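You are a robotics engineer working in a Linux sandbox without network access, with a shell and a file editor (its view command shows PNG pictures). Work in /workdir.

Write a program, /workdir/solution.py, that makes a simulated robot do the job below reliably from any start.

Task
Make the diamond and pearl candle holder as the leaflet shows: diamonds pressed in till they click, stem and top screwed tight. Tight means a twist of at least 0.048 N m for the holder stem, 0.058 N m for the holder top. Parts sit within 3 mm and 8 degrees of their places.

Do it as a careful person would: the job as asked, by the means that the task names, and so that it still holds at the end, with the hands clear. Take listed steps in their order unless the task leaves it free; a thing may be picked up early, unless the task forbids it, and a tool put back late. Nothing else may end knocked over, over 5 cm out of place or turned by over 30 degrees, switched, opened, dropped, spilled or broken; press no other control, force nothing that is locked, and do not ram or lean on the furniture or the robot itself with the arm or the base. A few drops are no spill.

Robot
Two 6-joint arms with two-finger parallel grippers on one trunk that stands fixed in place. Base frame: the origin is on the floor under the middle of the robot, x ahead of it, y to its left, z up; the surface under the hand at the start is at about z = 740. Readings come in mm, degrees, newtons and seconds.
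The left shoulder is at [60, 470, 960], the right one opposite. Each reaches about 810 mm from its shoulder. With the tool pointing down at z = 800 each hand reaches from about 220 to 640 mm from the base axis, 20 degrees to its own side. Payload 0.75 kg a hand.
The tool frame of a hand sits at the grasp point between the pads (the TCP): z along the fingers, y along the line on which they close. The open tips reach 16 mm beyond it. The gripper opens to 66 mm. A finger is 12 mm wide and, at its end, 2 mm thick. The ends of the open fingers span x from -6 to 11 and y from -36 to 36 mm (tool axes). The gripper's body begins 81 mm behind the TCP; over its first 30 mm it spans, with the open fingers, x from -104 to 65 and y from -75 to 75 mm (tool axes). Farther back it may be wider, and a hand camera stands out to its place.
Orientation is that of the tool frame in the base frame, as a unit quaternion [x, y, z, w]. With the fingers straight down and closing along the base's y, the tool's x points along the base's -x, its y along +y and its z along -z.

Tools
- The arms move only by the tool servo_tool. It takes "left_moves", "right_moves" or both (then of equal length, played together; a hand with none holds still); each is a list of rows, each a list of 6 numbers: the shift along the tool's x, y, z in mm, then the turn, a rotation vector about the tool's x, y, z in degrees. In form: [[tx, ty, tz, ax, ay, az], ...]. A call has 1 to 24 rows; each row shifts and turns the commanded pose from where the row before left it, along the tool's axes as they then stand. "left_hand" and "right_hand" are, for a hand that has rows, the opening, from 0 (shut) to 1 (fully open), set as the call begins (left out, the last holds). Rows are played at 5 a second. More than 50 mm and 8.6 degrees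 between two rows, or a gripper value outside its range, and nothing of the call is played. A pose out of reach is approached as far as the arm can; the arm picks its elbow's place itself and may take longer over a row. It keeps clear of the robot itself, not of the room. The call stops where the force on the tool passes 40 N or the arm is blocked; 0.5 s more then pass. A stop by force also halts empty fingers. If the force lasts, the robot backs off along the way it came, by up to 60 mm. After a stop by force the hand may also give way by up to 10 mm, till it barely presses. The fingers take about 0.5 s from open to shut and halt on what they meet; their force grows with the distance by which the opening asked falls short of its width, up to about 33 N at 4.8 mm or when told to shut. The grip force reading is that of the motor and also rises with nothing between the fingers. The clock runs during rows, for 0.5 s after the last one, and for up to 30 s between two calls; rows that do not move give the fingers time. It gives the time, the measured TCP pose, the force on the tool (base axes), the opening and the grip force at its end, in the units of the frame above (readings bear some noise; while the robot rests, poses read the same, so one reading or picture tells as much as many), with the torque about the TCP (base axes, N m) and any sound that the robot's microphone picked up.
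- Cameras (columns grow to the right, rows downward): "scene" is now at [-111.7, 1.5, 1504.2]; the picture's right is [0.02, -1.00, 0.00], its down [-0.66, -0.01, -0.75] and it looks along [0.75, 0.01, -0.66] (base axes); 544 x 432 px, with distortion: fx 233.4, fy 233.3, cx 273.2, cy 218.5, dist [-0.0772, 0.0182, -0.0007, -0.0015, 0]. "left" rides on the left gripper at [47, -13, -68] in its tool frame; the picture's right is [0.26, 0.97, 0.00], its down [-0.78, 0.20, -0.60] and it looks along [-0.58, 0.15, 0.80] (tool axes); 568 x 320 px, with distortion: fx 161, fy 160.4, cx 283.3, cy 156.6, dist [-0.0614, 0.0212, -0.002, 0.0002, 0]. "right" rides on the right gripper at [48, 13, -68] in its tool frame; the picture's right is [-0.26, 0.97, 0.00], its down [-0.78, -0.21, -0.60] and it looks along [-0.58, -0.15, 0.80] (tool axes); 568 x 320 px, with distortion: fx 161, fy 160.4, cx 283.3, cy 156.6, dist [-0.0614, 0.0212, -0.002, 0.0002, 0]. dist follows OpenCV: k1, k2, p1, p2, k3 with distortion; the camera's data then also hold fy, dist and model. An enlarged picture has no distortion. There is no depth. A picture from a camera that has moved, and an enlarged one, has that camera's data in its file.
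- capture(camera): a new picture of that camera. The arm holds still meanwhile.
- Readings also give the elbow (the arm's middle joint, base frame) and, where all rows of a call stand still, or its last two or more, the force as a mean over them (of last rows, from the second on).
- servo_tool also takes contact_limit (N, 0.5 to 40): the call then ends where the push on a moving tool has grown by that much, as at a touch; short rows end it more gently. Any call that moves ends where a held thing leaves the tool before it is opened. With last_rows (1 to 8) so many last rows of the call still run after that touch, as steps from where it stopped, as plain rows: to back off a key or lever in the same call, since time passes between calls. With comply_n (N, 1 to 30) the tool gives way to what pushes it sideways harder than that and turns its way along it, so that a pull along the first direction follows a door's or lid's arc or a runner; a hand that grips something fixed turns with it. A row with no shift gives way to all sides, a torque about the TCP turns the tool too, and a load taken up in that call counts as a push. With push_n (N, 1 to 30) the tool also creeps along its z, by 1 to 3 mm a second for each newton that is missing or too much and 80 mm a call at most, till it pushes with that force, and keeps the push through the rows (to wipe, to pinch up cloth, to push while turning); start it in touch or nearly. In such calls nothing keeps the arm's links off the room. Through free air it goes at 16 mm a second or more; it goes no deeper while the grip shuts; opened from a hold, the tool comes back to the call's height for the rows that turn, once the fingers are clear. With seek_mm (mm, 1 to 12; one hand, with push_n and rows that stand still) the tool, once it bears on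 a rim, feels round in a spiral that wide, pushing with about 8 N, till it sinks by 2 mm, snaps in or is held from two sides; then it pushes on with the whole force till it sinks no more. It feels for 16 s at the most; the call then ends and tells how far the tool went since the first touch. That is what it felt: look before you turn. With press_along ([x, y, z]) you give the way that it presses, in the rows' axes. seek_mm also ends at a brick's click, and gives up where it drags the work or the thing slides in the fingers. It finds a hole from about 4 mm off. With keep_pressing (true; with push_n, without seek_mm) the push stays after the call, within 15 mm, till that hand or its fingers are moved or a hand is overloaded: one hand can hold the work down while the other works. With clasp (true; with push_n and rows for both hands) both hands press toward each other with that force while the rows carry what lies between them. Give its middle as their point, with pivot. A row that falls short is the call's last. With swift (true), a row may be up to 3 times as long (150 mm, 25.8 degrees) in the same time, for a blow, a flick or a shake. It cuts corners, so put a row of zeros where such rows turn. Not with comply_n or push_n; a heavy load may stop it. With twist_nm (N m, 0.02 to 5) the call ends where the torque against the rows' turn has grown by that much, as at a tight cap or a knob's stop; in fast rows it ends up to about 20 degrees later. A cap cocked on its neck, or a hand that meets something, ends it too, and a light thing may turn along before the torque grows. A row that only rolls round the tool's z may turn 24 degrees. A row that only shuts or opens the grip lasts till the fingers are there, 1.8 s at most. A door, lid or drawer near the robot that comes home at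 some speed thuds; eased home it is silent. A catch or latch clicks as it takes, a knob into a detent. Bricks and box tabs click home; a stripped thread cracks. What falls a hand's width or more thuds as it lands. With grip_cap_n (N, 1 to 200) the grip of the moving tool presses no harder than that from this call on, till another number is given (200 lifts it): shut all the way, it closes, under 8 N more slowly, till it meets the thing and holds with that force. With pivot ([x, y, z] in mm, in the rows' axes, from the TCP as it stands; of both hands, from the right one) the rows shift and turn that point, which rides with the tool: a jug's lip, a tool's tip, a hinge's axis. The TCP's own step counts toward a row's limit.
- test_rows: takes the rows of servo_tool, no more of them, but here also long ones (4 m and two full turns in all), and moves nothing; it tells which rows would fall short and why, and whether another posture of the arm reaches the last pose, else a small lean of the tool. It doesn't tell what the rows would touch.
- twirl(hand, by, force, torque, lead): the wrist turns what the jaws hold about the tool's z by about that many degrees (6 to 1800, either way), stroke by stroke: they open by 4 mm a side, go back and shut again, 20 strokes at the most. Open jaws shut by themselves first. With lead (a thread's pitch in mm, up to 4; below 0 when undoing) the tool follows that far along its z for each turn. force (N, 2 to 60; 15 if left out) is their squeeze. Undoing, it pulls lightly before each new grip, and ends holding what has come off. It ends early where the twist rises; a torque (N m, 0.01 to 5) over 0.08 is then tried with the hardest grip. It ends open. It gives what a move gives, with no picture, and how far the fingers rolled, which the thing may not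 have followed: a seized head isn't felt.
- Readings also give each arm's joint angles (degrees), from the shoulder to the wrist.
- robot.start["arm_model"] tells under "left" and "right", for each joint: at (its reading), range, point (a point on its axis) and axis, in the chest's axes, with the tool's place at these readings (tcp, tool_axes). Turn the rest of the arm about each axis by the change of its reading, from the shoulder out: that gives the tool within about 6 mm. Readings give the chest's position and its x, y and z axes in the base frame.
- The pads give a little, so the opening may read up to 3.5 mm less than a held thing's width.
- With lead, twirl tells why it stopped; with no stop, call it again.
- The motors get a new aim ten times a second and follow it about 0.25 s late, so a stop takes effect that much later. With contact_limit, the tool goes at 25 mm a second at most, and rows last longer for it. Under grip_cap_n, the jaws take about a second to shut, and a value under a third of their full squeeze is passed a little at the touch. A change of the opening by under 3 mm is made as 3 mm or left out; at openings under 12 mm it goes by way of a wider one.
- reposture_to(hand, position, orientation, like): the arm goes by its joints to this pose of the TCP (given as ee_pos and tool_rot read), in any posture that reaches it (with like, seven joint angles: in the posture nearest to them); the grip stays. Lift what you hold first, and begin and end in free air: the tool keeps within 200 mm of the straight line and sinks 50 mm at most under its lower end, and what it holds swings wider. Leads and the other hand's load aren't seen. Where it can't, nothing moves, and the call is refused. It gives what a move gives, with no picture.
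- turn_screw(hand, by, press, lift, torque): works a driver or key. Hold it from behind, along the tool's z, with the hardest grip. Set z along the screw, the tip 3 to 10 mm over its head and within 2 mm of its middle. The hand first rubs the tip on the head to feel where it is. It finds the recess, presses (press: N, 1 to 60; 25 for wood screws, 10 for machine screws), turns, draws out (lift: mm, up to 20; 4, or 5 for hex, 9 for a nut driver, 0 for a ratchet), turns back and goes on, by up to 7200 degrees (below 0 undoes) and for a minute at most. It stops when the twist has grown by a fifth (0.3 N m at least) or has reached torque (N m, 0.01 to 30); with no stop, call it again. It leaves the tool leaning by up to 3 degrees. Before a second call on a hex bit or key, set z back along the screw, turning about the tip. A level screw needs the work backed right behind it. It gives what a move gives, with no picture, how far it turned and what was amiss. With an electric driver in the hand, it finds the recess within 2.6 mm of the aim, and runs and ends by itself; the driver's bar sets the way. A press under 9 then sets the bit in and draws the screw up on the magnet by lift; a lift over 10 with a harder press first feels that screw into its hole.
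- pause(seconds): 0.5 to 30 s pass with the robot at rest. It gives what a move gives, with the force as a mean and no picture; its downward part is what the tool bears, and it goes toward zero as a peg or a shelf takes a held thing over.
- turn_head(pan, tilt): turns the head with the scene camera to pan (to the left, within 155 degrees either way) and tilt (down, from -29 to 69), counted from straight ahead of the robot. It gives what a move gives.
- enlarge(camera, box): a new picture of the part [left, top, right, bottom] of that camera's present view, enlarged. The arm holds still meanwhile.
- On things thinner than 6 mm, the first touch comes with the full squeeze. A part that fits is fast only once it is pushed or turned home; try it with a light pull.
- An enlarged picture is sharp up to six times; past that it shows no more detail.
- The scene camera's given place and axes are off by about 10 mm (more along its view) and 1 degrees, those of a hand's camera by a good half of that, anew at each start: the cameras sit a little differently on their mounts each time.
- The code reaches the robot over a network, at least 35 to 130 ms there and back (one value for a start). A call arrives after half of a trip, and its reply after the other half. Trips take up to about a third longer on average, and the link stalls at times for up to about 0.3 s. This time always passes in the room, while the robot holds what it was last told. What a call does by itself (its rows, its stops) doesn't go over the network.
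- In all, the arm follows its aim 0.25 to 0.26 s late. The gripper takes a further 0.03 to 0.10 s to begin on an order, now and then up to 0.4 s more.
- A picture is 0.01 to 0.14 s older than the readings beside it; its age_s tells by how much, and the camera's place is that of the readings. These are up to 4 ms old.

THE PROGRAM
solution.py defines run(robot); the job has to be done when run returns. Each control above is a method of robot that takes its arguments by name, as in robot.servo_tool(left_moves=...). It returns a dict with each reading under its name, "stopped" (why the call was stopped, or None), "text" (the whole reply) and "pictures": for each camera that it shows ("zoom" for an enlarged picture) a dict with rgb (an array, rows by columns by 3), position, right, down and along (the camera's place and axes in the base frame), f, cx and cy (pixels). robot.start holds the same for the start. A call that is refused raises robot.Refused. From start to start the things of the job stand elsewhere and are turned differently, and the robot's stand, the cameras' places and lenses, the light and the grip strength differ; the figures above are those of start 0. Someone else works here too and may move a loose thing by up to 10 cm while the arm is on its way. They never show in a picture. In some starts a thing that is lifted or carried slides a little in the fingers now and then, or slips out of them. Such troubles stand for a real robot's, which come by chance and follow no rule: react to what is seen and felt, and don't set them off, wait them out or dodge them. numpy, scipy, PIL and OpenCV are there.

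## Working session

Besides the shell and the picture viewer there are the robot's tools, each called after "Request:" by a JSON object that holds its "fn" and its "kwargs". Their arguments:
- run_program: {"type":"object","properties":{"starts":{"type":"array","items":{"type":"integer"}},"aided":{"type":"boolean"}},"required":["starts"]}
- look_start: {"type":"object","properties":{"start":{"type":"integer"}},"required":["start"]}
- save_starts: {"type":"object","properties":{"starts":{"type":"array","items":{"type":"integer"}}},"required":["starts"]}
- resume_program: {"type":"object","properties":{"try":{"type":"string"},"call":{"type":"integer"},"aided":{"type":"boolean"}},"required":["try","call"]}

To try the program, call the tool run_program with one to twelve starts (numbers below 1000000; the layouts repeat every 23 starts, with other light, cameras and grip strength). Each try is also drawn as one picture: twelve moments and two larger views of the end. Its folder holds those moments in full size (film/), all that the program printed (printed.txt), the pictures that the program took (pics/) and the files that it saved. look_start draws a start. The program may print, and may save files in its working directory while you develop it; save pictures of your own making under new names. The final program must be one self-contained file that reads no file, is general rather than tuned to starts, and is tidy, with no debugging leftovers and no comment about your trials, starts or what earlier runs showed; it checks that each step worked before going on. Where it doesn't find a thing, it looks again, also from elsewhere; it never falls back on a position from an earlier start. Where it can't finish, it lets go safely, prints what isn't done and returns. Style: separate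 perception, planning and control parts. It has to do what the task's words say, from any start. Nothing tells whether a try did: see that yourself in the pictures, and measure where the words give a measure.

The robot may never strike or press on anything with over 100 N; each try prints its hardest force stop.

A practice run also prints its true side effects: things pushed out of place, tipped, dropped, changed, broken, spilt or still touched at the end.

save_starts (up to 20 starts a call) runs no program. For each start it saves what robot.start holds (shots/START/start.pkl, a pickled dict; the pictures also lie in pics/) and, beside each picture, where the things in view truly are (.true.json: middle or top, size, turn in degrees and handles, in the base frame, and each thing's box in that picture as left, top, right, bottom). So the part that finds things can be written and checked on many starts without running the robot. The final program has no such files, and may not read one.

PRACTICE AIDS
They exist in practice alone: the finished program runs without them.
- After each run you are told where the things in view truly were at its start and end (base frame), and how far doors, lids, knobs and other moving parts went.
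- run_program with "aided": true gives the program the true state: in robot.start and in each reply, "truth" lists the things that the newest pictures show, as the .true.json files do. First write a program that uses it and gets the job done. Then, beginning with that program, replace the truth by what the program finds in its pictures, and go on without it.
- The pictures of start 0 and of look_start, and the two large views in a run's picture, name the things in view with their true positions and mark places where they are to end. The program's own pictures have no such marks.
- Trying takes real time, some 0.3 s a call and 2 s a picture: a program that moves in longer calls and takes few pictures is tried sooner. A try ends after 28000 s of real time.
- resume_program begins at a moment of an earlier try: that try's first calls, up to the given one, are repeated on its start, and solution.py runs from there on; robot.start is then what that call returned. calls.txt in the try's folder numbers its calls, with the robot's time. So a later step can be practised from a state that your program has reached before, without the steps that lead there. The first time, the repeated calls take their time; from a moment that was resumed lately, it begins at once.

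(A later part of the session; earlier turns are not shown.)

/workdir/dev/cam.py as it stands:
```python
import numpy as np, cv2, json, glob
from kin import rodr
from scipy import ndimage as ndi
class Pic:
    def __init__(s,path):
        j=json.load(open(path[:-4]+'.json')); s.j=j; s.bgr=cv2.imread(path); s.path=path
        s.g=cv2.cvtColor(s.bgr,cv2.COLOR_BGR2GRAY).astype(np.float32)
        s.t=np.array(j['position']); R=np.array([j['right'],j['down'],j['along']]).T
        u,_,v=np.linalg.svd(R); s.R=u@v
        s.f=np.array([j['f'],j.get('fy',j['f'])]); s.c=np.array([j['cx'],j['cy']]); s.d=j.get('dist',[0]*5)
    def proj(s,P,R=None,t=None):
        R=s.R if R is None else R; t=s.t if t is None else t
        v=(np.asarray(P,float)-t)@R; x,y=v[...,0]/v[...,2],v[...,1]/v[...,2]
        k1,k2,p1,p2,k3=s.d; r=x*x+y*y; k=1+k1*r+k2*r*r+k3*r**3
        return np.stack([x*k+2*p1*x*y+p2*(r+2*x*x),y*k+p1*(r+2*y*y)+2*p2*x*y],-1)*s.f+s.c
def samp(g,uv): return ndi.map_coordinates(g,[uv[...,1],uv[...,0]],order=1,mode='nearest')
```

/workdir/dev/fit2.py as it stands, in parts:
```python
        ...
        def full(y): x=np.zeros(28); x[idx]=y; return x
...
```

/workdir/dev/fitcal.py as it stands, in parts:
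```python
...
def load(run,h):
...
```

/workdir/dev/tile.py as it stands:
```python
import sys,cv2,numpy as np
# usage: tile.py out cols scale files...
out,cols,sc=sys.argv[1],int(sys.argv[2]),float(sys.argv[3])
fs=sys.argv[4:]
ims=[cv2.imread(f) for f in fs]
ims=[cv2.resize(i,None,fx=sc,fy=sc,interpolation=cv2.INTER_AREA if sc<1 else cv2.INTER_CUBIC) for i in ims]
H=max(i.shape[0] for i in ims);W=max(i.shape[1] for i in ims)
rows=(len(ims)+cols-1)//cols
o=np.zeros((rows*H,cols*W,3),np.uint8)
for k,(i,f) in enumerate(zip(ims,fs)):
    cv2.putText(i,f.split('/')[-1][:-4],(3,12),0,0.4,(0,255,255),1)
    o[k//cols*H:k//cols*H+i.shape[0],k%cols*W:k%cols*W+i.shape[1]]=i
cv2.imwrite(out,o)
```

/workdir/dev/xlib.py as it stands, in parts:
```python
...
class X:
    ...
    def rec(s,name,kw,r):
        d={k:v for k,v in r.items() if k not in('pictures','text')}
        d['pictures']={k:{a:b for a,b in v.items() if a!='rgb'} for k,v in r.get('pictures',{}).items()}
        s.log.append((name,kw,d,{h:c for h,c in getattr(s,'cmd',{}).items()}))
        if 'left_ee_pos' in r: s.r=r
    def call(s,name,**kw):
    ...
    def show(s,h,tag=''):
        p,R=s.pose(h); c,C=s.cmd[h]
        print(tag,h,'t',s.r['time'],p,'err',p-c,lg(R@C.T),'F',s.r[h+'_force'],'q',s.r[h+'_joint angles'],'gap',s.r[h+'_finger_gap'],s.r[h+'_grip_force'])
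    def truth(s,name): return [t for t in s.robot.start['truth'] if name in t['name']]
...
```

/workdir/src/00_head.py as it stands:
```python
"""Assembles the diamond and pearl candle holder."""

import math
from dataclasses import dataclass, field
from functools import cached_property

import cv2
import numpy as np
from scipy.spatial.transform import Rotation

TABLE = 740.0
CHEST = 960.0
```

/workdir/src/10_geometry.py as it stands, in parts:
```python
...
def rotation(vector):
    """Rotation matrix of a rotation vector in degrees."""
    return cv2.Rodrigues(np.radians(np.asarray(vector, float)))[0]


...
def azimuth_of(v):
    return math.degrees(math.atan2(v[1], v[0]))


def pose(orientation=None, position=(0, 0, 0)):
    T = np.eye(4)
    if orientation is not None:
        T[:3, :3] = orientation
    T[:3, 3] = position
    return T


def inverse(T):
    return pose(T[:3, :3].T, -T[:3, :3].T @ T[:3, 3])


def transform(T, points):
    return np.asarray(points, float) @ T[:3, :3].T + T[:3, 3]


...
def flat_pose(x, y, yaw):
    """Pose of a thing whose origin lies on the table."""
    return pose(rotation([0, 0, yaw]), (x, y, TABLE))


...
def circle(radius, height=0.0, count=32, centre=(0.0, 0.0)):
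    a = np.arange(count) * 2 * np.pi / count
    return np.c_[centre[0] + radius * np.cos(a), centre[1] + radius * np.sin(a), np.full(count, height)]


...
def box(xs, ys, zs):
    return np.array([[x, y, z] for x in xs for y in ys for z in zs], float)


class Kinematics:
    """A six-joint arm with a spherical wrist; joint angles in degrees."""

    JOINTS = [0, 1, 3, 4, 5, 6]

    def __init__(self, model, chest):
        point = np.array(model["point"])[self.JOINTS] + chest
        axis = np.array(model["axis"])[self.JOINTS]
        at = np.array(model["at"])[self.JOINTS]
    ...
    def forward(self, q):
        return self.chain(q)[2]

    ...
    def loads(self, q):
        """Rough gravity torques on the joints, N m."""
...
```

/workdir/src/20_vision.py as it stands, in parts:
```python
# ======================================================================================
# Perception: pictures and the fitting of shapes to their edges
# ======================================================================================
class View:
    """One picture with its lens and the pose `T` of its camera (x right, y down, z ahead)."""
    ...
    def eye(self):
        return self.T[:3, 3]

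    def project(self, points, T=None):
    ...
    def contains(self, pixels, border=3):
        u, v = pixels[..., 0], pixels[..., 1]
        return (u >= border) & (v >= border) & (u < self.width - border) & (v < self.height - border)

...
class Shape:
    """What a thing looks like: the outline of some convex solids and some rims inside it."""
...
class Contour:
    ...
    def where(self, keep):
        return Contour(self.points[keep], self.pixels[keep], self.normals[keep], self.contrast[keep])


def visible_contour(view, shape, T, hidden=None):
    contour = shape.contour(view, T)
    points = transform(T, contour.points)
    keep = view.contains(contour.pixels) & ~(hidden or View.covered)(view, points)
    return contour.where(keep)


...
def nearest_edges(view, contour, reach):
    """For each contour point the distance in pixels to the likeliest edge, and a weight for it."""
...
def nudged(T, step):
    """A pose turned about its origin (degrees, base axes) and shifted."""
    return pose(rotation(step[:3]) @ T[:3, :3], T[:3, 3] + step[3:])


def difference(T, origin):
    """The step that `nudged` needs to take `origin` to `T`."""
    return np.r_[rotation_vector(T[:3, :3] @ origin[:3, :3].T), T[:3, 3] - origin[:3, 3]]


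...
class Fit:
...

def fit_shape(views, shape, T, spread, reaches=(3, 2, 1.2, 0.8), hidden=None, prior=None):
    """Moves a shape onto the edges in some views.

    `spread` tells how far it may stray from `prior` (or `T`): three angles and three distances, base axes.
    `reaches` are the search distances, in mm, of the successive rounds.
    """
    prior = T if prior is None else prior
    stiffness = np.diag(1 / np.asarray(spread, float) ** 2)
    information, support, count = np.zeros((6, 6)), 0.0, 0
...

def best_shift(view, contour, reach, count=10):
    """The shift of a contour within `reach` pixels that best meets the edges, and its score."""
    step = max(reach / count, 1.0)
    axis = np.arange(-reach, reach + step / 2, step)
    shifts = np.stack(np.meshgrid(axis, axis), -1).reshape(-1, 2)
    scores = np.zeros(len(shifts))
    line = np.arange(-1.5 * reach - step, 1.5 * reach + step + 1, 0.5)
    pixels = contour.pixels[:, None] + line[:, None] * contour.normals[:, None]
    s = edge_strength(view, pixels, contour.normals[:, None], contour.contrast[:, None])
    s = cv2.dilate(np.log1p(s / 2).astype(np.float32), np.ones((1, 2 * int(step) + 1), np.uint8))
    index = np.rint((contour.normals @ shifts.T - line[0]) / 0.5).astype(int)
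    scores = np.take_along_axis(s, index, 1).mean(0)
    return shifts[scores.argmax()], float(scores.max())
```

```bash
cd /workdir; python3 dev/tile.py /tmp/t.png 3 1 runs/004_start0/pics/0{11,14,18,22,29,33,36,40}_zoom.png runs/004_start0/pics/005_zoom.png; cat dev/fitcal.py dev/fit2.py
```

```text
import sys; sys.path.insert(0,'/workdir/dev')
from cam import *; from kin import *; import pickle
from scipy.optimize import least_squares
np.set_printoptions(precision=2,suppress=True,linewidth=200)
def edges(c,a,b,z,eye):
    P=np.array([[c[0]+i*a,c[1]+j*b,z] for i,j in((1,1),(1,-1),(-1,-1),(-1,1))]); out=[];tan=[]
    for k in range(4):
        A,B=P[k].copy(),P[(k+1)%4].copy(); n=(A+B)/2-[c[0],c[1],z]
        if (eye-A)@n>0: A[2]=B[2]=740
        out.append(np.linspace(A,B,44)[2:-2]); tan.append(np.tile(n/np.linalg.norm(n),(40,1)))
    return np.vstack(out),np.vstack(tan)
def search(p,R,t,geo,mask,rad):
    P,N=edges(*geo,t); u=p.proj(P,R,t); T=np.cross(N,[0,0,1]); d=p.proj(P+T*.1,R,t)-u; d/=np.linalg.norm(d,axis=1)[:,None]
    n=np.c_[d[:,1],-d[:,0]]; n*=np.sign(((p.proj(P+N*.1,R,t)-u)*n).sum(1))[:,None]
    s=np.arange(-rad-2,rad+2.01,.25); uv=u[:,None]+s[None,:,None]*n[:,None]
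    g=ndi.gaussian_filter1d(samp(p.g,uv),3,axis=1,order=1)*4
    g[samp(mask,uv)>0]=0; g[(uv[...,0]<2)|(uv[...,1]<2)|(uv[...,0]>565)|(uv[...,1]>317)]=0
    k=g.argmax(1); ok=(k>4)&(k<len(s)-5); k=k.clip(1,len(s)-2); i=np.arange(len(k))
    a,b,c=g[i,k-1],g[i,k],g[i,k+1]; ok&=(b>6)&(a>0)&(c>0)
    o=s[k]+.25*.5*(a-c)/(a-2*b+c-1e-9)
    return P[ok],(u+o[:,None]*n)[ok],n[ok]
def load(run,h):
    L=pickle.load(open(f'runs/{run}/log.pkl','rb')); K=Kin(L[0][2]['arm_model'][h])
    fs=sorted(glob.glob(f'runs/{run}/pics/*_{h}.png'))[1:]; out=[]; last=None
    for n,kw,r,c in L:
        if h+'_ee_pos' in r: last=r
        if n=='capture' and kw['camera']==h:
            p=Pic(fs[len(out)]); p.p=np.array(last[h+'_ee_pos']); p.Rt=Rot.from_quat(last[h+'_tool_rot']).as_matrix()
            p.q=K.ik(p.p,p.Rt,np.array(last[h+'_joint angles'])[USED]); p.F=np.array(last[h+'_force']); out.append(p)
    return K,out
if __name__=='__main__':
  res={}
  for run in sys.argv[1:]:
    for h in('left','right'):
        K,ps=load(run,h); geo=((520,170),85,80,755) if h=='left' else ((535,-250),100,100,752)
        m=np.percentile([p.g for p in ps],85,axis=0); mask=ndi.binary_dilation((m<100)&(np.arange(320)[:,None]>110),iterations=5).astype(np.float32)
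        x=np.zeros(6)
        for rad in(25,15,8):
            ob=[search(p,p.R@rodr(x[:3]),p.t+p.R@x[3:],geo,mask,rad) for p in ps]
            f=lambda x:np.concatenate([((p.proj(P,p.R@rodr(x[:3]),p.t+p.R@x[3:])-u)*n).sum(1) for p,(P,u,n) in zip(ps,ob)])
            x=least_squares(f,x,loss='cauchy',f_scale=rad/6).x
        print(run,h,'const cam-frame fit',np.degrees(x[:3]),x[3:],'med res',np.median(abs(f(x))))
        for p in ps:
            y=x.copy()
            for rad in(8,4,2,2):
                P,u,n=search(p,p.R@rodr(y[:3]),p.t+p.R@y[3:],geo,mask,rad)
                f=lambda y:np.r_[((p.proj(P,p.R@rodr(y[:3]),p.t+p.R@y[3:])-u)*n).sum(1),(y-x)*[3,3,3,.01,.01,.01]]
                y=least_squares(f,y,loss='cauchy',f_scale=rad/8).x
            p.ob=(P,u,n); R=p.R@rodr(y[:3]); t=p.t+p.R@y[3:]
            dR=R@p.R.T; tcp=t+dR@(p.p-p.t)
            if run==sys.argv[1]: print(len(P),np.median(abs(f(y))).round(2),'rot world',Rot.from_matrix(dR).as_rotvec(True),'tool',p.Rt.T@Rot.from_matrix(dR).as_rotvec(True),'dtcp',tcp-p.p,'q',p.q.round())
            p.bgr=p.g=None
        res[run,h]=(K,ps)
  pickle.dump(res,open('/tmp/cal.pkl','wb'))
import sys; sys.path.insert(0,'/workdir/dev')
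from fitcal import *
res=pickle.load(open('/tmp/cal.pkl','rb'))
def model(K,p,x):
    a,A,J,pt=K.fk(p.q,True); ax=J[3:].T
    # gravity torque (unit-ish) : masses at elbow, wrist, hand
    cs=[(1,(pt[1]+pt[2])/2,.8),(2,(pt[2]+pt[4])/2,.9),(5,pt[4]*.55+a*.45,.9)]
    tau=np.array([sum(m*np.cross(c-pt[j],[0,0,-9.8])@ax[j]/1000 for k,c,m in cs if k>=j) for j in range(6)])
    q=p.q+x[0:6]+np.r_[0,x[6],x[7],x[8],x[9],0]*tau
    b,B=K.fk(q)
    Rc=A.T@p.R; tc=A.T@(p.t-a)
    dR=B@A.T
    B=rodr(np.radians(x[22:25]))@B@rodr(np.radians(x[25:28]))
    b=b+x[16:19]+(b-a)*x[19]
    return B@Rc@rodr(np.radians(x[10:13])),b+B@(tc+x[13:16])
sets={'joint+mount':list(range(6))+list(range(10,16)),'+sag':list(range(16)),'+base':list(range(19)),'+scale':list(range(20)),'+worldrot':list(range(19))+[22,23,24]}
for key,(K,ps) in res.items():
    good=ps
    for nm,idx in sets.items():
        def full(y): x=np.zeros(28); x[idx]=y; return x
        def rs(y,ps): 
            x=full(y); return [((p.proj(p.ob[0],*model(K,p,x))-p.ob[1])*p.ob[2]).sum(1) for p in ps]
        f=lambda y:np.r_[np.concatenate(rs(y,ps)),y*.02]
        y=least_squares(f,np.zeros(len(idx)),loss='soft_l1',f_scale=1).x
        y=least_squares(f,y,loss='cauchy',f_scale=.3).x
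        x=full(y); e=[np.median(abs(r)) for r in rs(y,ps)]
        print(key,nm,'med',np.median(e).round(3),'off',x[:6],'sag',x[6:10],'mount',x[10:16],'base',x[16:20],x[22:25])
    print(np.array(e))
```

View /tmp/t.png

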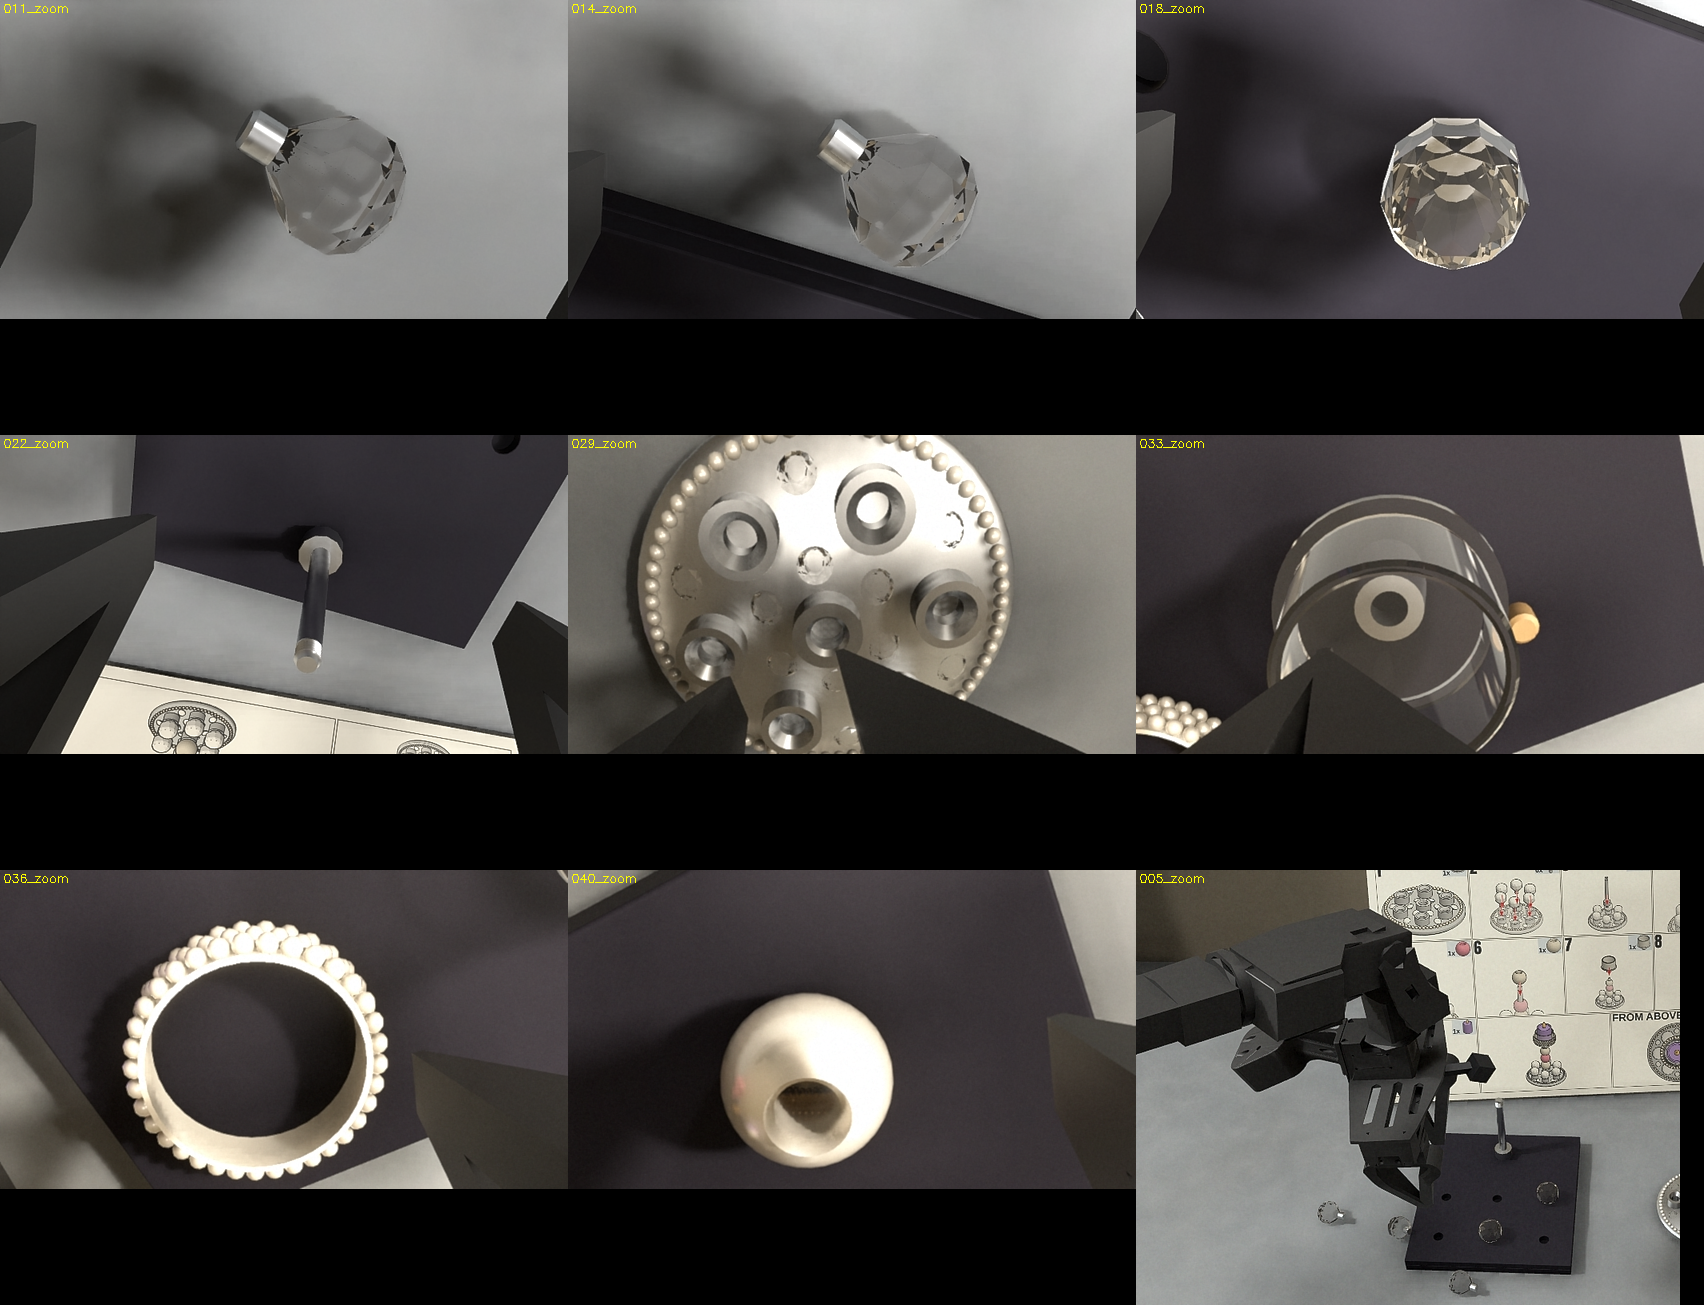

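```bash
cd /workdir; ls runs/006_start2/pics | grep png | tr '\n' ' '; python3 dev/tile.py /tmp/t.png 3 1 runs/006_start2/pics/0{63,66,70,73,79,83}_*.png runs/005_start2/pics/000_left.png runs/005_start2/pics/000_right.png; cat runs/006_start2/pics/063_zoom.json; cat dev/e4.py dev/e3.py
```

```text
000_left.png 000_right.png 000_scene.png 062_left.png 063_zoom.png 065_left.png 066_zoom.png 069_left.png 070_zoom.png 072_left.png 073_zoom.png 077_right.png 078_right.png 079_zoom.png 081_right.png 082_right.png 083_zoom.png 086_right.png 087_right.png 088_zoom.png {"position": [279.4, 64.5, 893.3], "right": [0.0913, 0.9958, 0.0121], "down": [0.8025, -0.0807, 0.5911], "along": [0.5896, -0.0442, -0.8066], "f": 492.9, "cx": 262.4, "cy": 273.5, "age_s": 0.023}def run(robot):
    x=X(robot); h='left'; K=Kin(robot.start['arm_model'][h]); out=open('o.txt','w')
    def P(*a): print(*a,file=out)
    x.go('right',[300,-480,950],ori())
    p=np.array([330,30,800.]); R=ori(-20)
    r=x.call('reposture_to',hand=h,position=list(p),orientation=list(Rot.from_matrix(R).as_quat())); x.cmd[h]=(p,R)
    up=np.array([0,0,1.])
    for nm,n,still,kw in(('2rows',2,0,{}),('8rows',8,0,{}),('2rows+5still',2,5,{}),('20rows',20,0,{}),('contact',4,0,dict(contact_limit=20))):
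        E=[]
        for i in range(8):
            x.path(h,[(p+up*25+[5,5,0],R)]*2)
            x.path(h,[(p+up*25*(1-k/n),R) for k in range(1,n+1)]+[(p,R)]*still,**kw); E.append(x.pose(h)[0]-p)
        P(nm,np.mean(E,0),np.std(E,0))
    P('still calls')
    for i in range(8):
        x.path(h,[(p,R)]*3); P(x.pose(h)[0]-p,x.r['left_joint angles'],x.r['left_mean force'])
    P('pauses')
    for i in range(4):
        x.call('pause',seconds=2); P(x.pose(h)[0]-p)
    P('slow steps')
    for i in range(20):
        x.path(h,[(p-up*i,R)]); P(i,x.pose(h)[0]-p+up*i,x.r['left_joint angles'],x.r['left_force'])
    P('touch table')
    for lim in(3,6):
        r=x.call('reposture_to',hand=h,position=list(p),orientation=list(Rot.from_matrix(R).as_quat())); x.cmd[h]=(p,R)
        x.go(h,p-up*20,grip=0.2)
        r=x.go(h,p-up*60,step=4,contact_limit=lim); P(r['text'][:330],r['stopped'])
        r=x.call('pause',seconds=1); P(x.pose(h)[0],r['left_mean force'] if 'left_mean force' in r else r['left_force'])
        for k in range(4):
            r=x.call('servo_tool',left_moves=[[0,0,-5,0,0,0]]); P(x.pose(h)[0],r['left_force'])
    r=x.call('reposture_to',hand=h,position=list(p-up*30),orientation=list(Rot.from_matrix(R).as_quat())); P(x.pose(h)[0])
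    r=x.call('servo_tool',left_moves=[[0,0,0,0,0,0]]*15,push_n=10); P(r['text'])
    r=x.call('pause',seconds=1); P(x.pose(h)[0],r['left_force'])
    for k in range(5):
        r=x.call('servo_tool',left_moves=[[0,0,-5,0,0,0]]); P(x.pose(h)[0],r['left_force'])
    x.save()
def run(robot):
    x=X(robot); h='left'; K=Kin(robot.start['arm_model'][h])
    x.go('right',[300,-480,950],ori())
    p=np.array([330,60,830.]); R=ori(-20)
    r=x.call('reposture_to',hand=h,position=list(p),orientation=list(Rot.from_matrix(R).as_quat())); x.cmd[h]=(p,R); x.show(h)
    x.call('pause',seconds=1); x.show(h)
    q0=K.ik(p,R,np.array(x.r[h+'_joint angles'])[USED])
    seq=np.r_[np.arange(1,7),np.arange(5,-7,-1),np.arange(-5,1)]*.25
    for a in seq:
        x.path(h,[K.fk(q0+a*np.array([1,1,-1,1,1,1]))]*2)
    for a in seq:
        x.path(h,[K.fk(q0+a*np.array([-1,1,1,1,-1,-1]))]*2)
    for g in(1,.5,.3,0):
        x.path(h,[(p,R)]*5,grip=g); x.show(h,'grip')
        x.call('capture',camera=h); x.call('enlarge',camera=h,box=[200,70,380,171])
    x.go(h,[330,60,900],ori(0),grip=.5)
    A=ori(90,-55)
    x.go('right',[330,-70,890],A); x.show('right')
    x.call('capture',camera='right'); x.zoom_at('right',[330,60,930],200)
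    x.go(h,[330,60,900],ori(90)); x.call('capture',camera='right'); x.zoom_at('right',[330,60,930],200)
    x.go(h,[330,60,900],ori(-90)); x.call('capture',camera='right'); x.zoom_at('right',[330,60,930],200)
    x.save()
```

View /tmp/t.png

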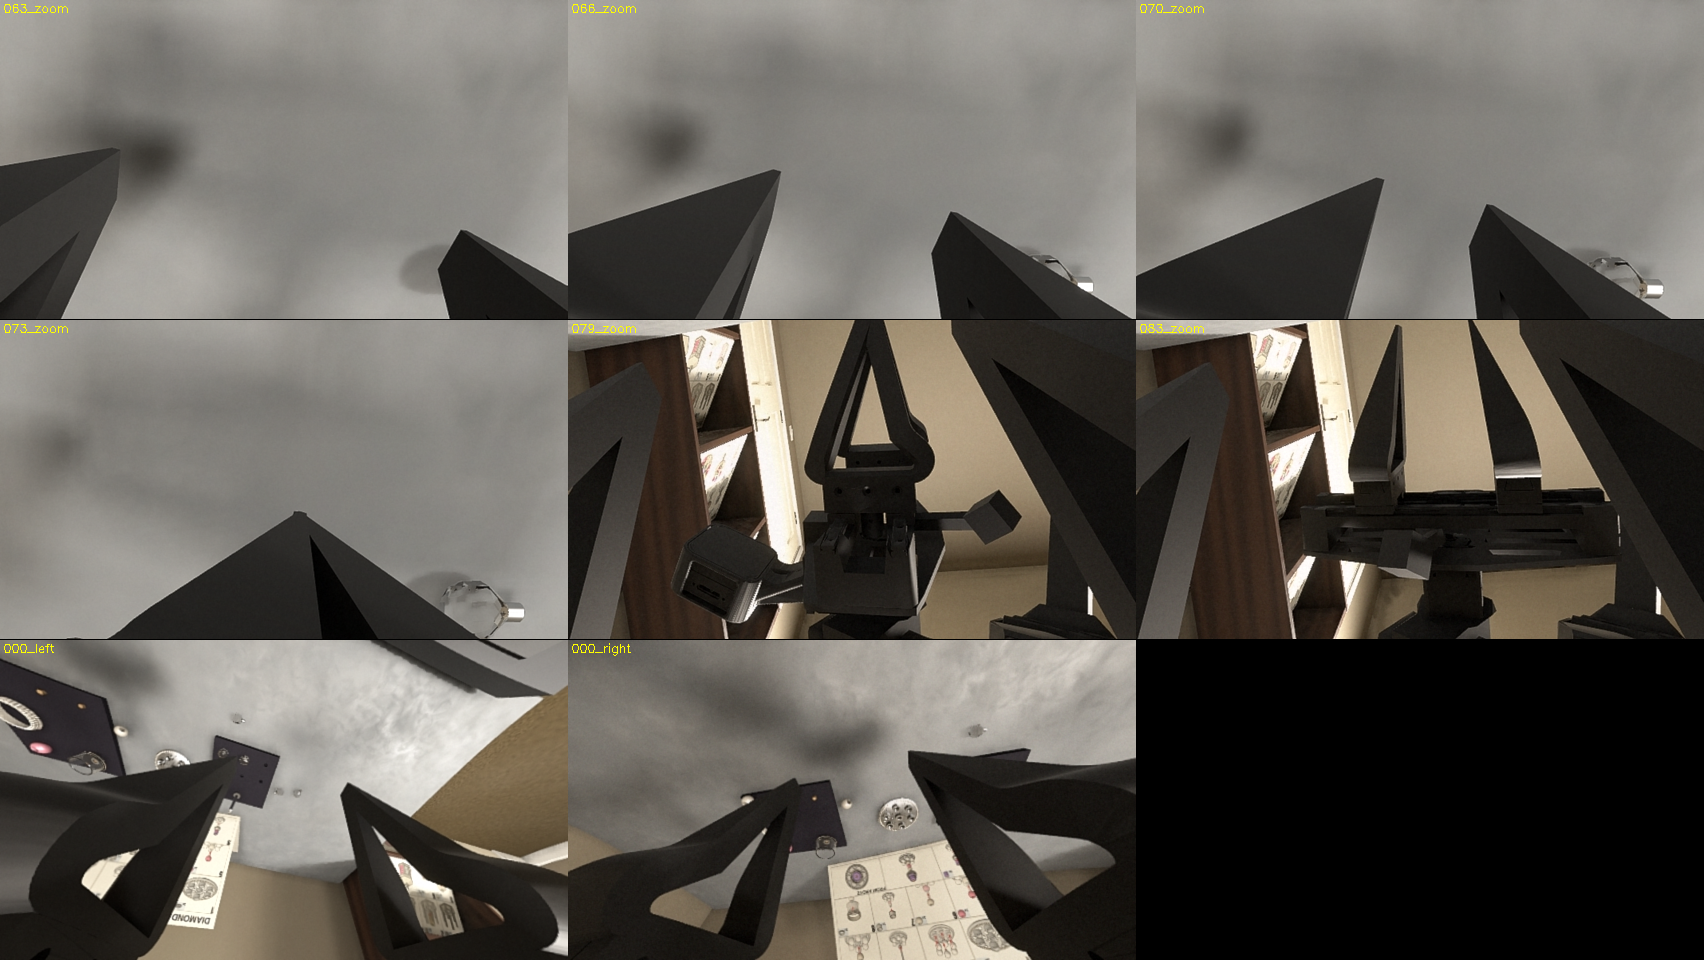

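```bash
cd /workdir; cat > src/25_calibration.py <<'EOF'
# ======================================================================================
# Perception: where the hands and cameras truly are
# ======================================================================================


@dataclass
class Unknown:
    value: np.ndarray
    spread: np.ndarray

    def __post_init__(self):
        self.value, self.spread = np.array(self.value, float), np.array(self.spread, float)
        self.mean = self.value.copy()


@dataclass
class Sighting:
    view: View
    mark: object  # the key of a landmark, or None for the camera's own hand
    seen: np.ndarray  # its pose in the camera's frame
    root: np.ndarray  # square root of the information
    slopes: dict = None


class Calibration:
    """Finds the joints' offsets and the cameras' mounts from sightings of fingers and landmarks."""

    JOINT_SPREAD = (2.0, 1.0, 1.0, 4.0, 2.0, 4.0)
    BEND_SPREAD = (1e-3, 0.1, 0.2, 0.3, 0.3, 1e-3)
    VIEW_NOISE = (0.06,) * 3 + (0.15,) * 3

    def __init__(self, start):
        self.kinematics, self.mounts, self.sightings = {}, {}, []
        self.unknowns = {("mount", "scene"): Unknown(np.zeros(6), (1.2,) * 3 + (12.0,) * 3)}
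        for side in SIDES:
            self.kinematics[side] = Kinematics(start["arm_model"][side], np.array([0, 0, CHEST]))
            self.mounts[side] = inverse(read_pose(start, side)) @ View(start["pictures"][side], side).stated
            self.unknowns["offsets", side] = Unknown(np.zeros(6), self.JOINT_SPREAD)
            self.unknowns["bend", side] = Unknown(np.zeros(6), self.BEND_SPREAD)
            self.unknowns["mount", side] = Unknown(np.zeros(6), (0.7,) * 3 + (6.0,) * 3)
        self.solve()

    def joint_errors(self, side, q):
        """True joint angles less their readings."""
        bend = self.unknowns["bend", side].value
        return self.unknowns["offsets", side].value + bend * self.kinematics[side].loads(q)

    def true_pose(self, side, T, q):
        k = self.kinematics[side]
        return k.forward(q + self.joint_errors(side, q)) @ inverse(k.forward(q)) @ T

    def mount(self, camera):
        """Pose of a hand's camera in the tool frame; for the scene camera, relative to its stated pose."""
        step = self.unknowns["mount", camera].value
        return self.mounts.get(camera, np.eye(4)) @ pose(rotation(step[:3]), step[3:])

    def place(self, view):
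        """Gives a view the best known poses of its camera and hand."""
        if view.camera == "scene":
            view.T = view.stated @ self.mount("scene")
        else:
            tool = pose(view.stated[:3, :3] @ self.mounts[view.camera][:3, :3].T, view.tool)
            view.hand = self.true_pose(view.camera, tool, view.joints)
            view.T = view.hand @ self.mount(view.camera)
        return view

    def add_landmark(self, T, spread=(30.0, 30.0, 10.0)):
        """Registers a thing that stands flat on the table and returns its key."""
        mark = ("landmark", len(self.unknowns))
        self.unknowns[mark] = Unknown((T[0, 3], T[1, 3], azimuth_of(T[:3, 0])), spread)
        self.solve(0)
        return mark

    def landmark(self, mark):
        return flat_pose(*self.unknowns[mark].value)

    def sighting(self, view, mark, T, root=np.eye(6)):
        sighting = Sighting(view, mark, inverse(view.T) @ T, root, {})
        keys = [(kind, view.camera) for kind in (("mount", "offsets", "bend") if mark else ("mount",))] + [mark]
        level = self.residual(sighting)
        for key in filter(self.unknowns.__contains__, keys):
            value, columns = self.unknowns[key].value, []
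            for i in range(len(value)):
                value[i] += 0.01
                columns.append((self.residual(sighting) - level) / 0.01)
                value[i] -= 0.01
            sighting.slopes[key] = np.array(columns).T
        self.place(view)
        return sighting

    def residual(self, sighting):
        view = self.place(sighting.view)
        expected = self.landmark(sighting.mark) if sighting.mark else view.hand
        return sighting.root @ difference(view.T @ sighting.seen, expected)

    def jacobian(self, sighting):
        J = np.zeros((6, len(self.covariance)))
        for key, slope in sighting.slopes.items():
            J[:, self.slots[key]] = slope
        return J

    def view_noise(self, view, T):
        """Covariance that a thing's seen pose owes to the camera's unsteadiness."""
        lever = np.eye(6)
        lever[3:, :3] = np.radians(np.cross(np.eye(3), T[:3, 3] - view.eye)).T
        return lever @ np.diag(np.square(self.VIEW_NOISE)) @ lever.T

    def doubt(self, view, mark):
        """Covariance of where a landmark, or the hand, will appear to be in a view."""
        T = self.landmark(mark) if mark else view.hand
        J = self.jacobian(self.sighting(view, mark, T))
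        return J @ self.covariance @ J.T + self.view_noise(view, T)

    def add(self, view, mark, fit):
        noise = self.view_noise(view, fit.T) * (1.0 if mark else 0.25)
        information = fit.information @ np.linalg.inv(np.eye(6) + noise @ fit.information)
        values, vectors = np.linalg.eigh((information + information.T) / 2)
        root = np.sqrt(np.maximum(values, 0))[:, None] * vectors.T
        self.sightings.append(self.sighting(view, mark, fit.T, root))
        self.solve()

    def solve(self, rounds=3):
        ends = np.cumsum([len(u.value) for u in self.unknowns.values()])
        self.slots = {key: slice(end - len(u.value), end) for (key, u), end in zip(self.unknowns.items(), ends)}
        spread = np.concatenate([u.spread for u in self.unknowns.values()])
        self.covariance = np.diag(spread**2)
        for k in range(max(rounds, 1)):
            normal = np.diag(spread**-2)
            pull = normal @ np.concatenate([u.mean - u.value for u in self.unknowns.values()])
            for sighting in self.sightings:
                J, r = self.jacobian(sighting), self.residual(sighting)
                fresh = k == 0 and rounds > 0 and sighting is self.sightings[-1]
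                weight = 1.0 if fresh else 1 / (1 + r @ r / 25)
                normal += weight * J.T @ J
                pull -= weight * J.T @ r
            self.covariance = np.linalg.inv(normal)
            for key, unknown in self.unknowns.items():
                unknown.value += (self.covariance @ pull)[self.slots[key]]
EOF
python3 - <<'EOF'
import re
p='/workdir/src/00_head.py'; s=open(p).read()
if 'SIDES' not in s: s+='SIDES = ("left", "right")\n\n\n'
open(p,'w').write(s)
p='/workdir/src/10_geometry.py'; s=open(p).read()
if 'def read_pose' not in s:
    s=s.replace('class Kinematics:','''def read_pose(reply, side):
    return pose(Rotation.from_quat(reply[side + "_tool_rot"]).as_matrix(), reply[side + "_ee_pos"])


class Kinematics:''')
open(p,'w').write(s)
p='/workdir/src/20_vision.py'; s=open(p).read()
a=s.index('def fit_shape'); b=s.index('def best_shift')
s=s[:a]+'''def fit_shape(views, shape, T, doubt, reaches=(3, 2, 1.2, 0.8), hidden=None, prior=None):
    """Moves a shape onto the edges in some views.

    `doubt` tells how far it may stray from `prior` (or `T`): a covariance, or the spreads of three angles
    and three distances, in base axes. `reaches` are the search distances, in mm, of the successive rounds.
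    """
    prior = T if prior is None else prior
    doubt = np.asarray(doubt, float)
    stiffness = np.linalg.inv(doubt if doubt.ndim == 2 else np.diag(doubt**2))
    for reach in reaches:
        found = [edge_equations(view, shape, T, reach, hidden) for view in views]
        if not any(found):
            return Fit(T, 0.0, np.zeros((6, 6)), 0)
        J, gap, clarity, tolerance, precision = map(np.concatenate, zip(*filter(None, found)))
        offset, step = difference(T, prior), np.zeros(6)
        for widen in (3, 2, 1.4, 1, 1):
            w = clarity * precision / (1 + ((gap - J @ step) / (widen * tolerance)) ** 2) ** 2
            information = (J.T * w) @ J
            step = np.linalg.solve(information + stiffness, (J.T * w) @ gap - stiffness @ offset)
        T = nudged(T, step)
    return Fit(T, float(np.mean(clarity * (np.abs(gap - J @ step) < 1.5 * tolerance))), information, len(gap))


def edge_equations(view, shape, T, reach, hidden):
    """For each contour point: how it moves with the pose, how far its edge lies, and what that is worth."""
    contour = visible_contour(view, shape, T, hidden)
    if len(contour) < 6:
        return None
    points = transform(T, contour.points)
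    scale = view.scale(points.mean(0))
    gap, clarity = nearest_edges(view, contour, max(reach * scale, 2.0))
    slope = np.stack([((view.project(points + 0.05 * e) - contour.pixels) * contour.normals).sum(1) / 0.05
                      for e in (X, Y, Z)], 1)
    J = np.c_[np.radians(np.cross(points - T[:3, 3], slope)), slope]
    tolerance = max(reach * scale / 3, 0.6)
    precision = 1 / max(0.25 * scale, 0.5, tolerance) ** 2
    return J, gap, clarity, np.full(len(gap), tolerance), np.full(len(gap), precision)


'''+s[b:]
open(p,'w').write(s)
EOF
cat > dev/lib.py <<'EOF'
# offline access to the sources
import glob,json,pickle,sys,os,time
exec(''.join(open(f).read() for f in sorted(glob.glob('/workdir/src/*.py'))),globals())
np.set_printoptions(precision=2,suppress=True,linewidth=200)
def picture(png):
    d=json.load(open(png[:-4]+'.json')); d['rgb']=cv2.imread(png)[...,::-1].copy(); return d
def old_views(run,h):
    L=pickle.load(open(f'/workdir/runs/{run}/log.pkl','rb')); out=[]; last={}
    fs=sorted(glob.glob(f'/workdir/runs/{run}/pics/*.png')); fs=[f for f in fs if '/000_' not in f]; i=0
    for n,kw,r,c in L:
        if 'left_ee_pos' in r: last=r
        if n in('capture','enlarge'):
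            f=fs[i]; i+=1
            if kw['camera']==h: out.append(View(picture(f),h,np.array(last[h+'_ee_pos']),np.array(last[h+'_joint angles'])[Kinematics.JOINTS],last[h+'_finger_gap']))
    st=dict(L[0][2]); st['pictures']={k:picture(f'/workdir/runs/{run}/pics/000_{k}.png') for k in('left','right','scene')}
    return st,out
def draw(view,items,scale=1):
    im=cv2.resize(view.rgb[...,::-1],None,fx=scale,fy=scale,interpolation=cv2.INTER_CUBIC)
    for px,c in items:
        for u in px:
            if np.all(np.abs(u)<1e4): cv2.circle(im,tuple(np.rint(((u+.5)*scale-.5)*16).astype(int)),10,c,-1,cv2.LINE_AA,4)
    return im
def sheet(ims,cols,out='/tmp/t.png',labels=None):
    h=max(i.shape[0] for i in ims); w=max(i.shape[1] for i in ims); S=np.zeros((h*-(-len(ims)//cols),w*cols,3),np.uint8)
    for k,i in enumerate(ims):
        y,x=k//cols*h,k%cols*w; S[y:y+i.shape[0],x:x+i.shape[1]]=i
        if labels: cv2.putText(S,str(labels[k]),(x+2,y+12),0,.42,(0,255,255),1,cv2.LINE_AA)
    cv2.imwrite(out,S)
EOF
cat > dev/t1.py <<'EOF'
exec(open('/workdir/dev/lib.py').read())
DS=Shape([box((-85,85),(-80,80),(0,15))],contrast=1,spacing=4); PS=Shape([box((-100,100),(-100,100),(0,12))],contrast=1,spacing=4)
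out={}
for run in('005_start2','005_start7'):
    st,_=old_views(run,'left'); C=Calibration(st); V={}
    marks={'left':C.add_landmark(flat_pose(520,170,0),(.1,.1,.05)),'right':C.add_landmark(flat_pose(535,-250,0),(.1,.1,.05))}
    for h,S in(('left',DS),('right',PS)):
        _,vs=old_views(run,h); m=marks[h]; V[h]=vs; t0=time.time(); ims=[]
        for v in vs:
            C.place(v); D=C.doubt(v,m); T=C.landmark(m); sd=np.sqrt(np.trace(D[3:,3:]))
            reaches=[r for r in(40,25,15,8,4) if r<5*sd]+[3,2,1.5]
            f=fit_shape([v],S,T,D*9,reaches); 
            f=fit_shape([v],S,f.T,(5,5,5,20,20,20),(2,1.5))
            print(h,'sd %.1f sup %.2f n %d'%(sd,f.support,f.count),difference(f.T,T))
            ims.append(draw(v,[(visible_contour(v,S,f.T).pixels,(0,255,0))]))
            if f.support>.4: C.add(v,m,f)
        print(time.time()-t0,[C.unknowns[k,h].value for k in('offsets','bend','mount')],np.sqrt(np.diag(C.covariance))[C.slots['mount',h]])
    print(np.array([np.linalg.norm(C.residual(s)) for s in C.sightings]))
    out[run]=({k:u.value for k,u in C.unknowns.items()})
sheet(ims[:9],3); pickle.dump(out,open('/tmp/cal2.pkl','wb'))
EOF
python3 dev/t1.py > /tmp/o.txt; head -26 /tmp/o.txt; grep -v '^left\|^right' /tmp/o.txt
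```

```text
left sd 42.3 sup 0.97 n 165 [ 2.35 -0.45 -4.45  6.53 10.81 -0.42]
left sd 4.0 sup 0.98 n 136 [ 0.36  0.27 -0.12  2.57  0.59  0.19]
left sd 1.0 sup 0.96 n 164 [ 0.28 -0.19 -0.06 -0.14 -0.59  0.28]
left sd 0.6 sup 0.97 n 140 [-0.09  0.18 -0.05  0.   -0.17  0.18]
left sd 1.3 sup 0.97 n 142 [ 0.47 -0.66 -0.03 -0.59  0.16  0.09]
left sd 0.7 sup 0.96 n 157 [ 0.23  0.06 -0.01 -0.35  0.18 -0.58]
left sd 0.8 sup 0.95 n 129 [ 0.1  -0.12 -0.07 -0.37 -0.36 -0.02]
left sd 0.8 sup 0.98 n 141 [-0.32  0.24 -0.05 -0.98 -0.31 -0.16]
left sd 0.7 sup 0.96 n 142 [ 0.12 -0.26 -0.    0.02  0.16 -0.35]
left sd 0.7 sup 0.95 n 162 [ 0.24 -0.06  0.05 -0.12 -0.03 -0.41]
left sd 0.6 sup 0.94 n 144 [-0.08  0.24 -0.04  0.2   0.43  0.01]
left sd 0.5 sup 0.91 n 129 [ 0.15  0.01  0.01 -0.16  0.07  0.09]
left sd 0.5 sup 0.97 n 154 [ 0.03  0.07  0.01 -0.01  0.01 -0.44]
left sd 0.5 sup 0.95 n 148 [ 0.1   0.04 -0.01 -0.12 -0.11  0.26]
left sd 0.5 sup 0.98 n 165 [ 0.02  0.16  0.    0.24  0.03 -0.05]
left sd 0.6 sup 0.98 n 152 [-0.13  0.24 -0.02  0.1  -0.08 -0.04]
left sd 0.5 sup 0.98 n 151 [-0.06  0.09 -0.01 -0.05 -0.04  0.3 ]
left sd 0.6 sup 0.97 n 137 [-0.09  0.07 -0.03 -0.49 -0.41  0.03]
left sd 0.5 sup 0.97 n 152 [ 0.31 -0.06 -0.02 -0.15 -0.3  -0.23]
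left sd 0.5 sup 0.98 n 149 [ 0.01  0.19  0.02  0.07  0.23 -0.01]
left sd 0.5 sup 0.94 n 143 [ 0.16  0.02 -0.01 -0.05 -0.18  0.07]
left sd 0.5 sup 0.95 n 163 [ 0.05  0.05 -0.02 -0.02  0.12 -0.14]
1.068911075592041 [array([-1.13, -1.48,  0.84,  3.02, -0.68,  3.42]), array([ 0.  ,  0.07,  0.05,  0.43, -0.19,  0.  ]), array([-0.71,  0.37,  0.44, -5.33, -3.53,  0.46])] [0.08 0.41 0.54 0.69 0.45 0.71]
right sd 39.9 sup 0.79 n 166 [ -4.6   -0.83  -5.39   2.03 -11.12  -2.02]
right sd 3.6 sup 0.83 n 153 [ 0.01  0.17 -0.02  0.51 -0.49  0.  ]
right sd 0.8 sup 0.83 n 145 [ 0.11  0.12 -0.02  0.31  0.03  0.3 ]
1.068911075592041 [array([-1.13, -1.48,  0.84,  3.02, -0.68,  3.42]), array([ 0.  ,  0.07,  0.05,  0.43, -0.19,  0.  ]), array([-0.71,  0.37,  0.44, -5.33, -3.53,  0.46])] [0.08 0.41 0.54 0.69 0.45 0.71]
1.5955133438110352 [array([-1.44, -1.15,  0.77,  4.2 , -0.47, -7.36]), array([ 0.  ,  0.07, -0.06,  0.34, -0.36,  0.  ]), array([-0.04,  0.32,  0.02, -1.88,  1.12,  0.69])] [0.07 0.41 0.55 0.65 0.36 0.5 ]
[1.3  1.51 1.48 1.07 0.99 1.03 1.77 1.26 1.03 1.1  0.87 1.05 1.7  1.17 1.21 1.23 1.09 1.25 1.36 1.2  0.98 0.78 1.97 1.08 1.69 3.95 2.45 1.81 2.35 2.67 1.81 3.63 2.69 0.98 3.17 2.4  1.62 1.16 1.73
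 2.06 1.65 2.26 2.23 1.88]
0.9814803600311279 [array([ 2.07, -0.71,  0.18, -4.54, -1.39,  0.76]), array([ 0.  ,  0.05,  0.04,  0.45, -0.23,  0.  ]), array([-0.36, -0.39, -0.39, -4.07,  1.08, 13.88])] [0.08 0.38 0.51 0.57 0.48 0.76]
1.4214420318603516 [array([-1.18,  0.74,  0.02,  2.15,  1.68,  1.24]), array([ 0.  , -0.04, -0.21, -0.8 ,  0.19,  0.  ]), array([ 0.26, -0.24, -0.29,  3.86, -4.27,  8.36])] [0.06 0.41 0.55 0.63 0.36 0.49]
[0.8  1.07 1.09 0.89 1.54 1.18 0.76 1.57 0.98 0.41 0.86 1.28 1.34 0.71 0.86 1.26 1.7  0.9  1.51 1.02 0.69 0.63 1.05 0.94 0.9  0.92 2.35 1.78 2.39 2.65 1.62 3.43 0.87 1.09 2.28 2.22 1.17 2.17 1.25
 1.81 1.21 2.36 1.59 0.56]
```

```bash
cd /workdir; cat > dev/t2.py <<'EOF'
exec(open('/workdir/dev/lib.py').read())
from scipy.optimize import least_squares
cal=pickle.load(open('/tmp/cal2.pkl','rb')); data=[]; M0={}
for run in('005_start2','005_start7'):
    for h in SIDES:
        st,vs=old_views(run,h); C=Calibration(st); M0[run,h]=(C.mounts[h],cal[run]['mount',h])
        v=vs[0]; v.rgb=np.percentile([w.rgb for w in vs],80,axis=0).astype(np.uint8); data.append(((run,h),v))
st,vs=old_views('006_start2','left')
for v in vs:
    data.append((('005_start2','left'),v))
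keys=list(M0)
def fingers(p,gap):
    zt,xa,xb,t0,xc,xd,t1,y0,y1=p
    one=np.vstack([box((xa,xb),(y0,t0),(zt,)),box((xc,xd),(y1,t1),(-30,))])+[0,gap/2,0]
    return one,one*[1,-1,1]
p=np.array([16,-5,5,1.5,-22,22,14,0,0.]); x=np.r_[p,np.zeros(24)]
def cam(x,k):
    s=M0[k][1]+x[9+6*keys.index(k):][:6]; return M0[k][0]@pose(rotation(s[:3]),s[3:])
for reach in(6,4,3,2,1,1,.7,.7,.5):
    obs=[]; ims=[]
    for k,v in data:
        v.T=cam(x,k); F=fingers(x[:9],v.gap); c=Shape(list(F),contrast=1,spacing=.5).contour(v,np.eye(4)); c=c.where(v.contains(c.pixels)&(c.points[:,2]>-20))
        d,w=nearest_edges(v,c,max(2,reach*v.focal[0]/80))
        # barycentric coordinates in the frustum
        P=c.points; s=np.sign(P[:,1]); zt,xa,xb,t0,xc,xd,t1,y0,y1=x[:9]; a=(zt-P[:,2])/(zt+30)
        lo,hi=xa+(xc-xa)*a,xb+(xd-xb)*a; b=(P[:,0]-lo)/(hi-lo); lo,hi=y0+(y1-y0)*a,t0+(t1-t0)*a; e=(abs(P[:,1])-v.gap/2-lo)/(hi-lo)
        obs.append((k,v,a,b,e,s,c.pixels+d[:,None]*c.normals,c.normals,w)); ims.append(draw(v,[(c.pixels,(0,255,0))]))
    def f(x):
        zt,xa,xb,t0,xc,xd,t1,y0,y1=x[:9]; r=[]
        for k,v,a,b,e,s,u,n,w in obs:
            lo,hi=xa+(xc-xa)*a,xb+(xd-xb)*a; l2,h2=y0+(y1-y0)*a,t0+(t1-t0)*a
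            P=np.c_[lo+(hi-lo)*b,s*(v.gap/2+l2+(h2-l2)*e),zt-a*(zt+30)]
            r.append(((v.project(P,cam(x,k))-u)*n).sum(1)*w)
        return np.r_[np.concatenate(r),(x[9:].reshape(4,6)*[10,3,3,2,3,2]).ravel(),(x[:9]-p)*np.r_[10,[.1]*8]]
    x=least_squares(f,x,loss='soft_l1',f_scale=reach).x
    print(reach,x[:9],np.median(abs(f(x))))
print(x[9:].reshape(4,6)); sheet(ims,3)
EOF
python3 dev/t2.py
```

```text
6 [ 16.36  -0.47   8.31   1.44 -10.76  19.89  17.21   0.97   1.27] 0.4252558476889377
4 [ 15.94  -1.02   8.96   0.58 -15.68  19.34  18.7   -0.31   3.21] 0.2922378988865801
3 [ 15.99  -1.18   8.87   0.63 -15.78  19.19  18.81  -0.18   3.5 ] 0.2686116369945629
2 [ 15.99  -1.21   8.86   0.68 -16.02  19.1   18.8   -0.17   3.61] 0.26764428680265107
1 [ 15.99  -1.17   8.91   0.76 -16.14  18.98  18.76  -0.16   3.67] 0.2431230159458352
1 [ 15.99  -1.17   8.91   0.81 -16.17  18.97  18.76  -0.16   3.68] 0.23894389893684068
0.7 [ 15.99  -1.17   8.89   0.88 -16.26  18.92  18.79  -0.16   3.72] 0.23469977987838142
0.7 [ 15.99  -1.17   8.88   0.89 -16.27  18.92  18.79  -0.16   3.72] 0.23941569764868384
0.5 [ 16.    -1.17   8.86   0.96 -16.39  18.86  18.89  -0.16   3.78] 0.23005202820633813
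[[ 0.78 -0.87 -0.2   1.58  2.22 -0.68]
 [ 0.01  0.21 -0.27  0.4  -0.09  0.96]
 [-0.04 -0.31  0.08  0.55 -0.    0.45]
 [-0.02  0.63 -0.1  -1.96 -0.07 -0.04]]
```

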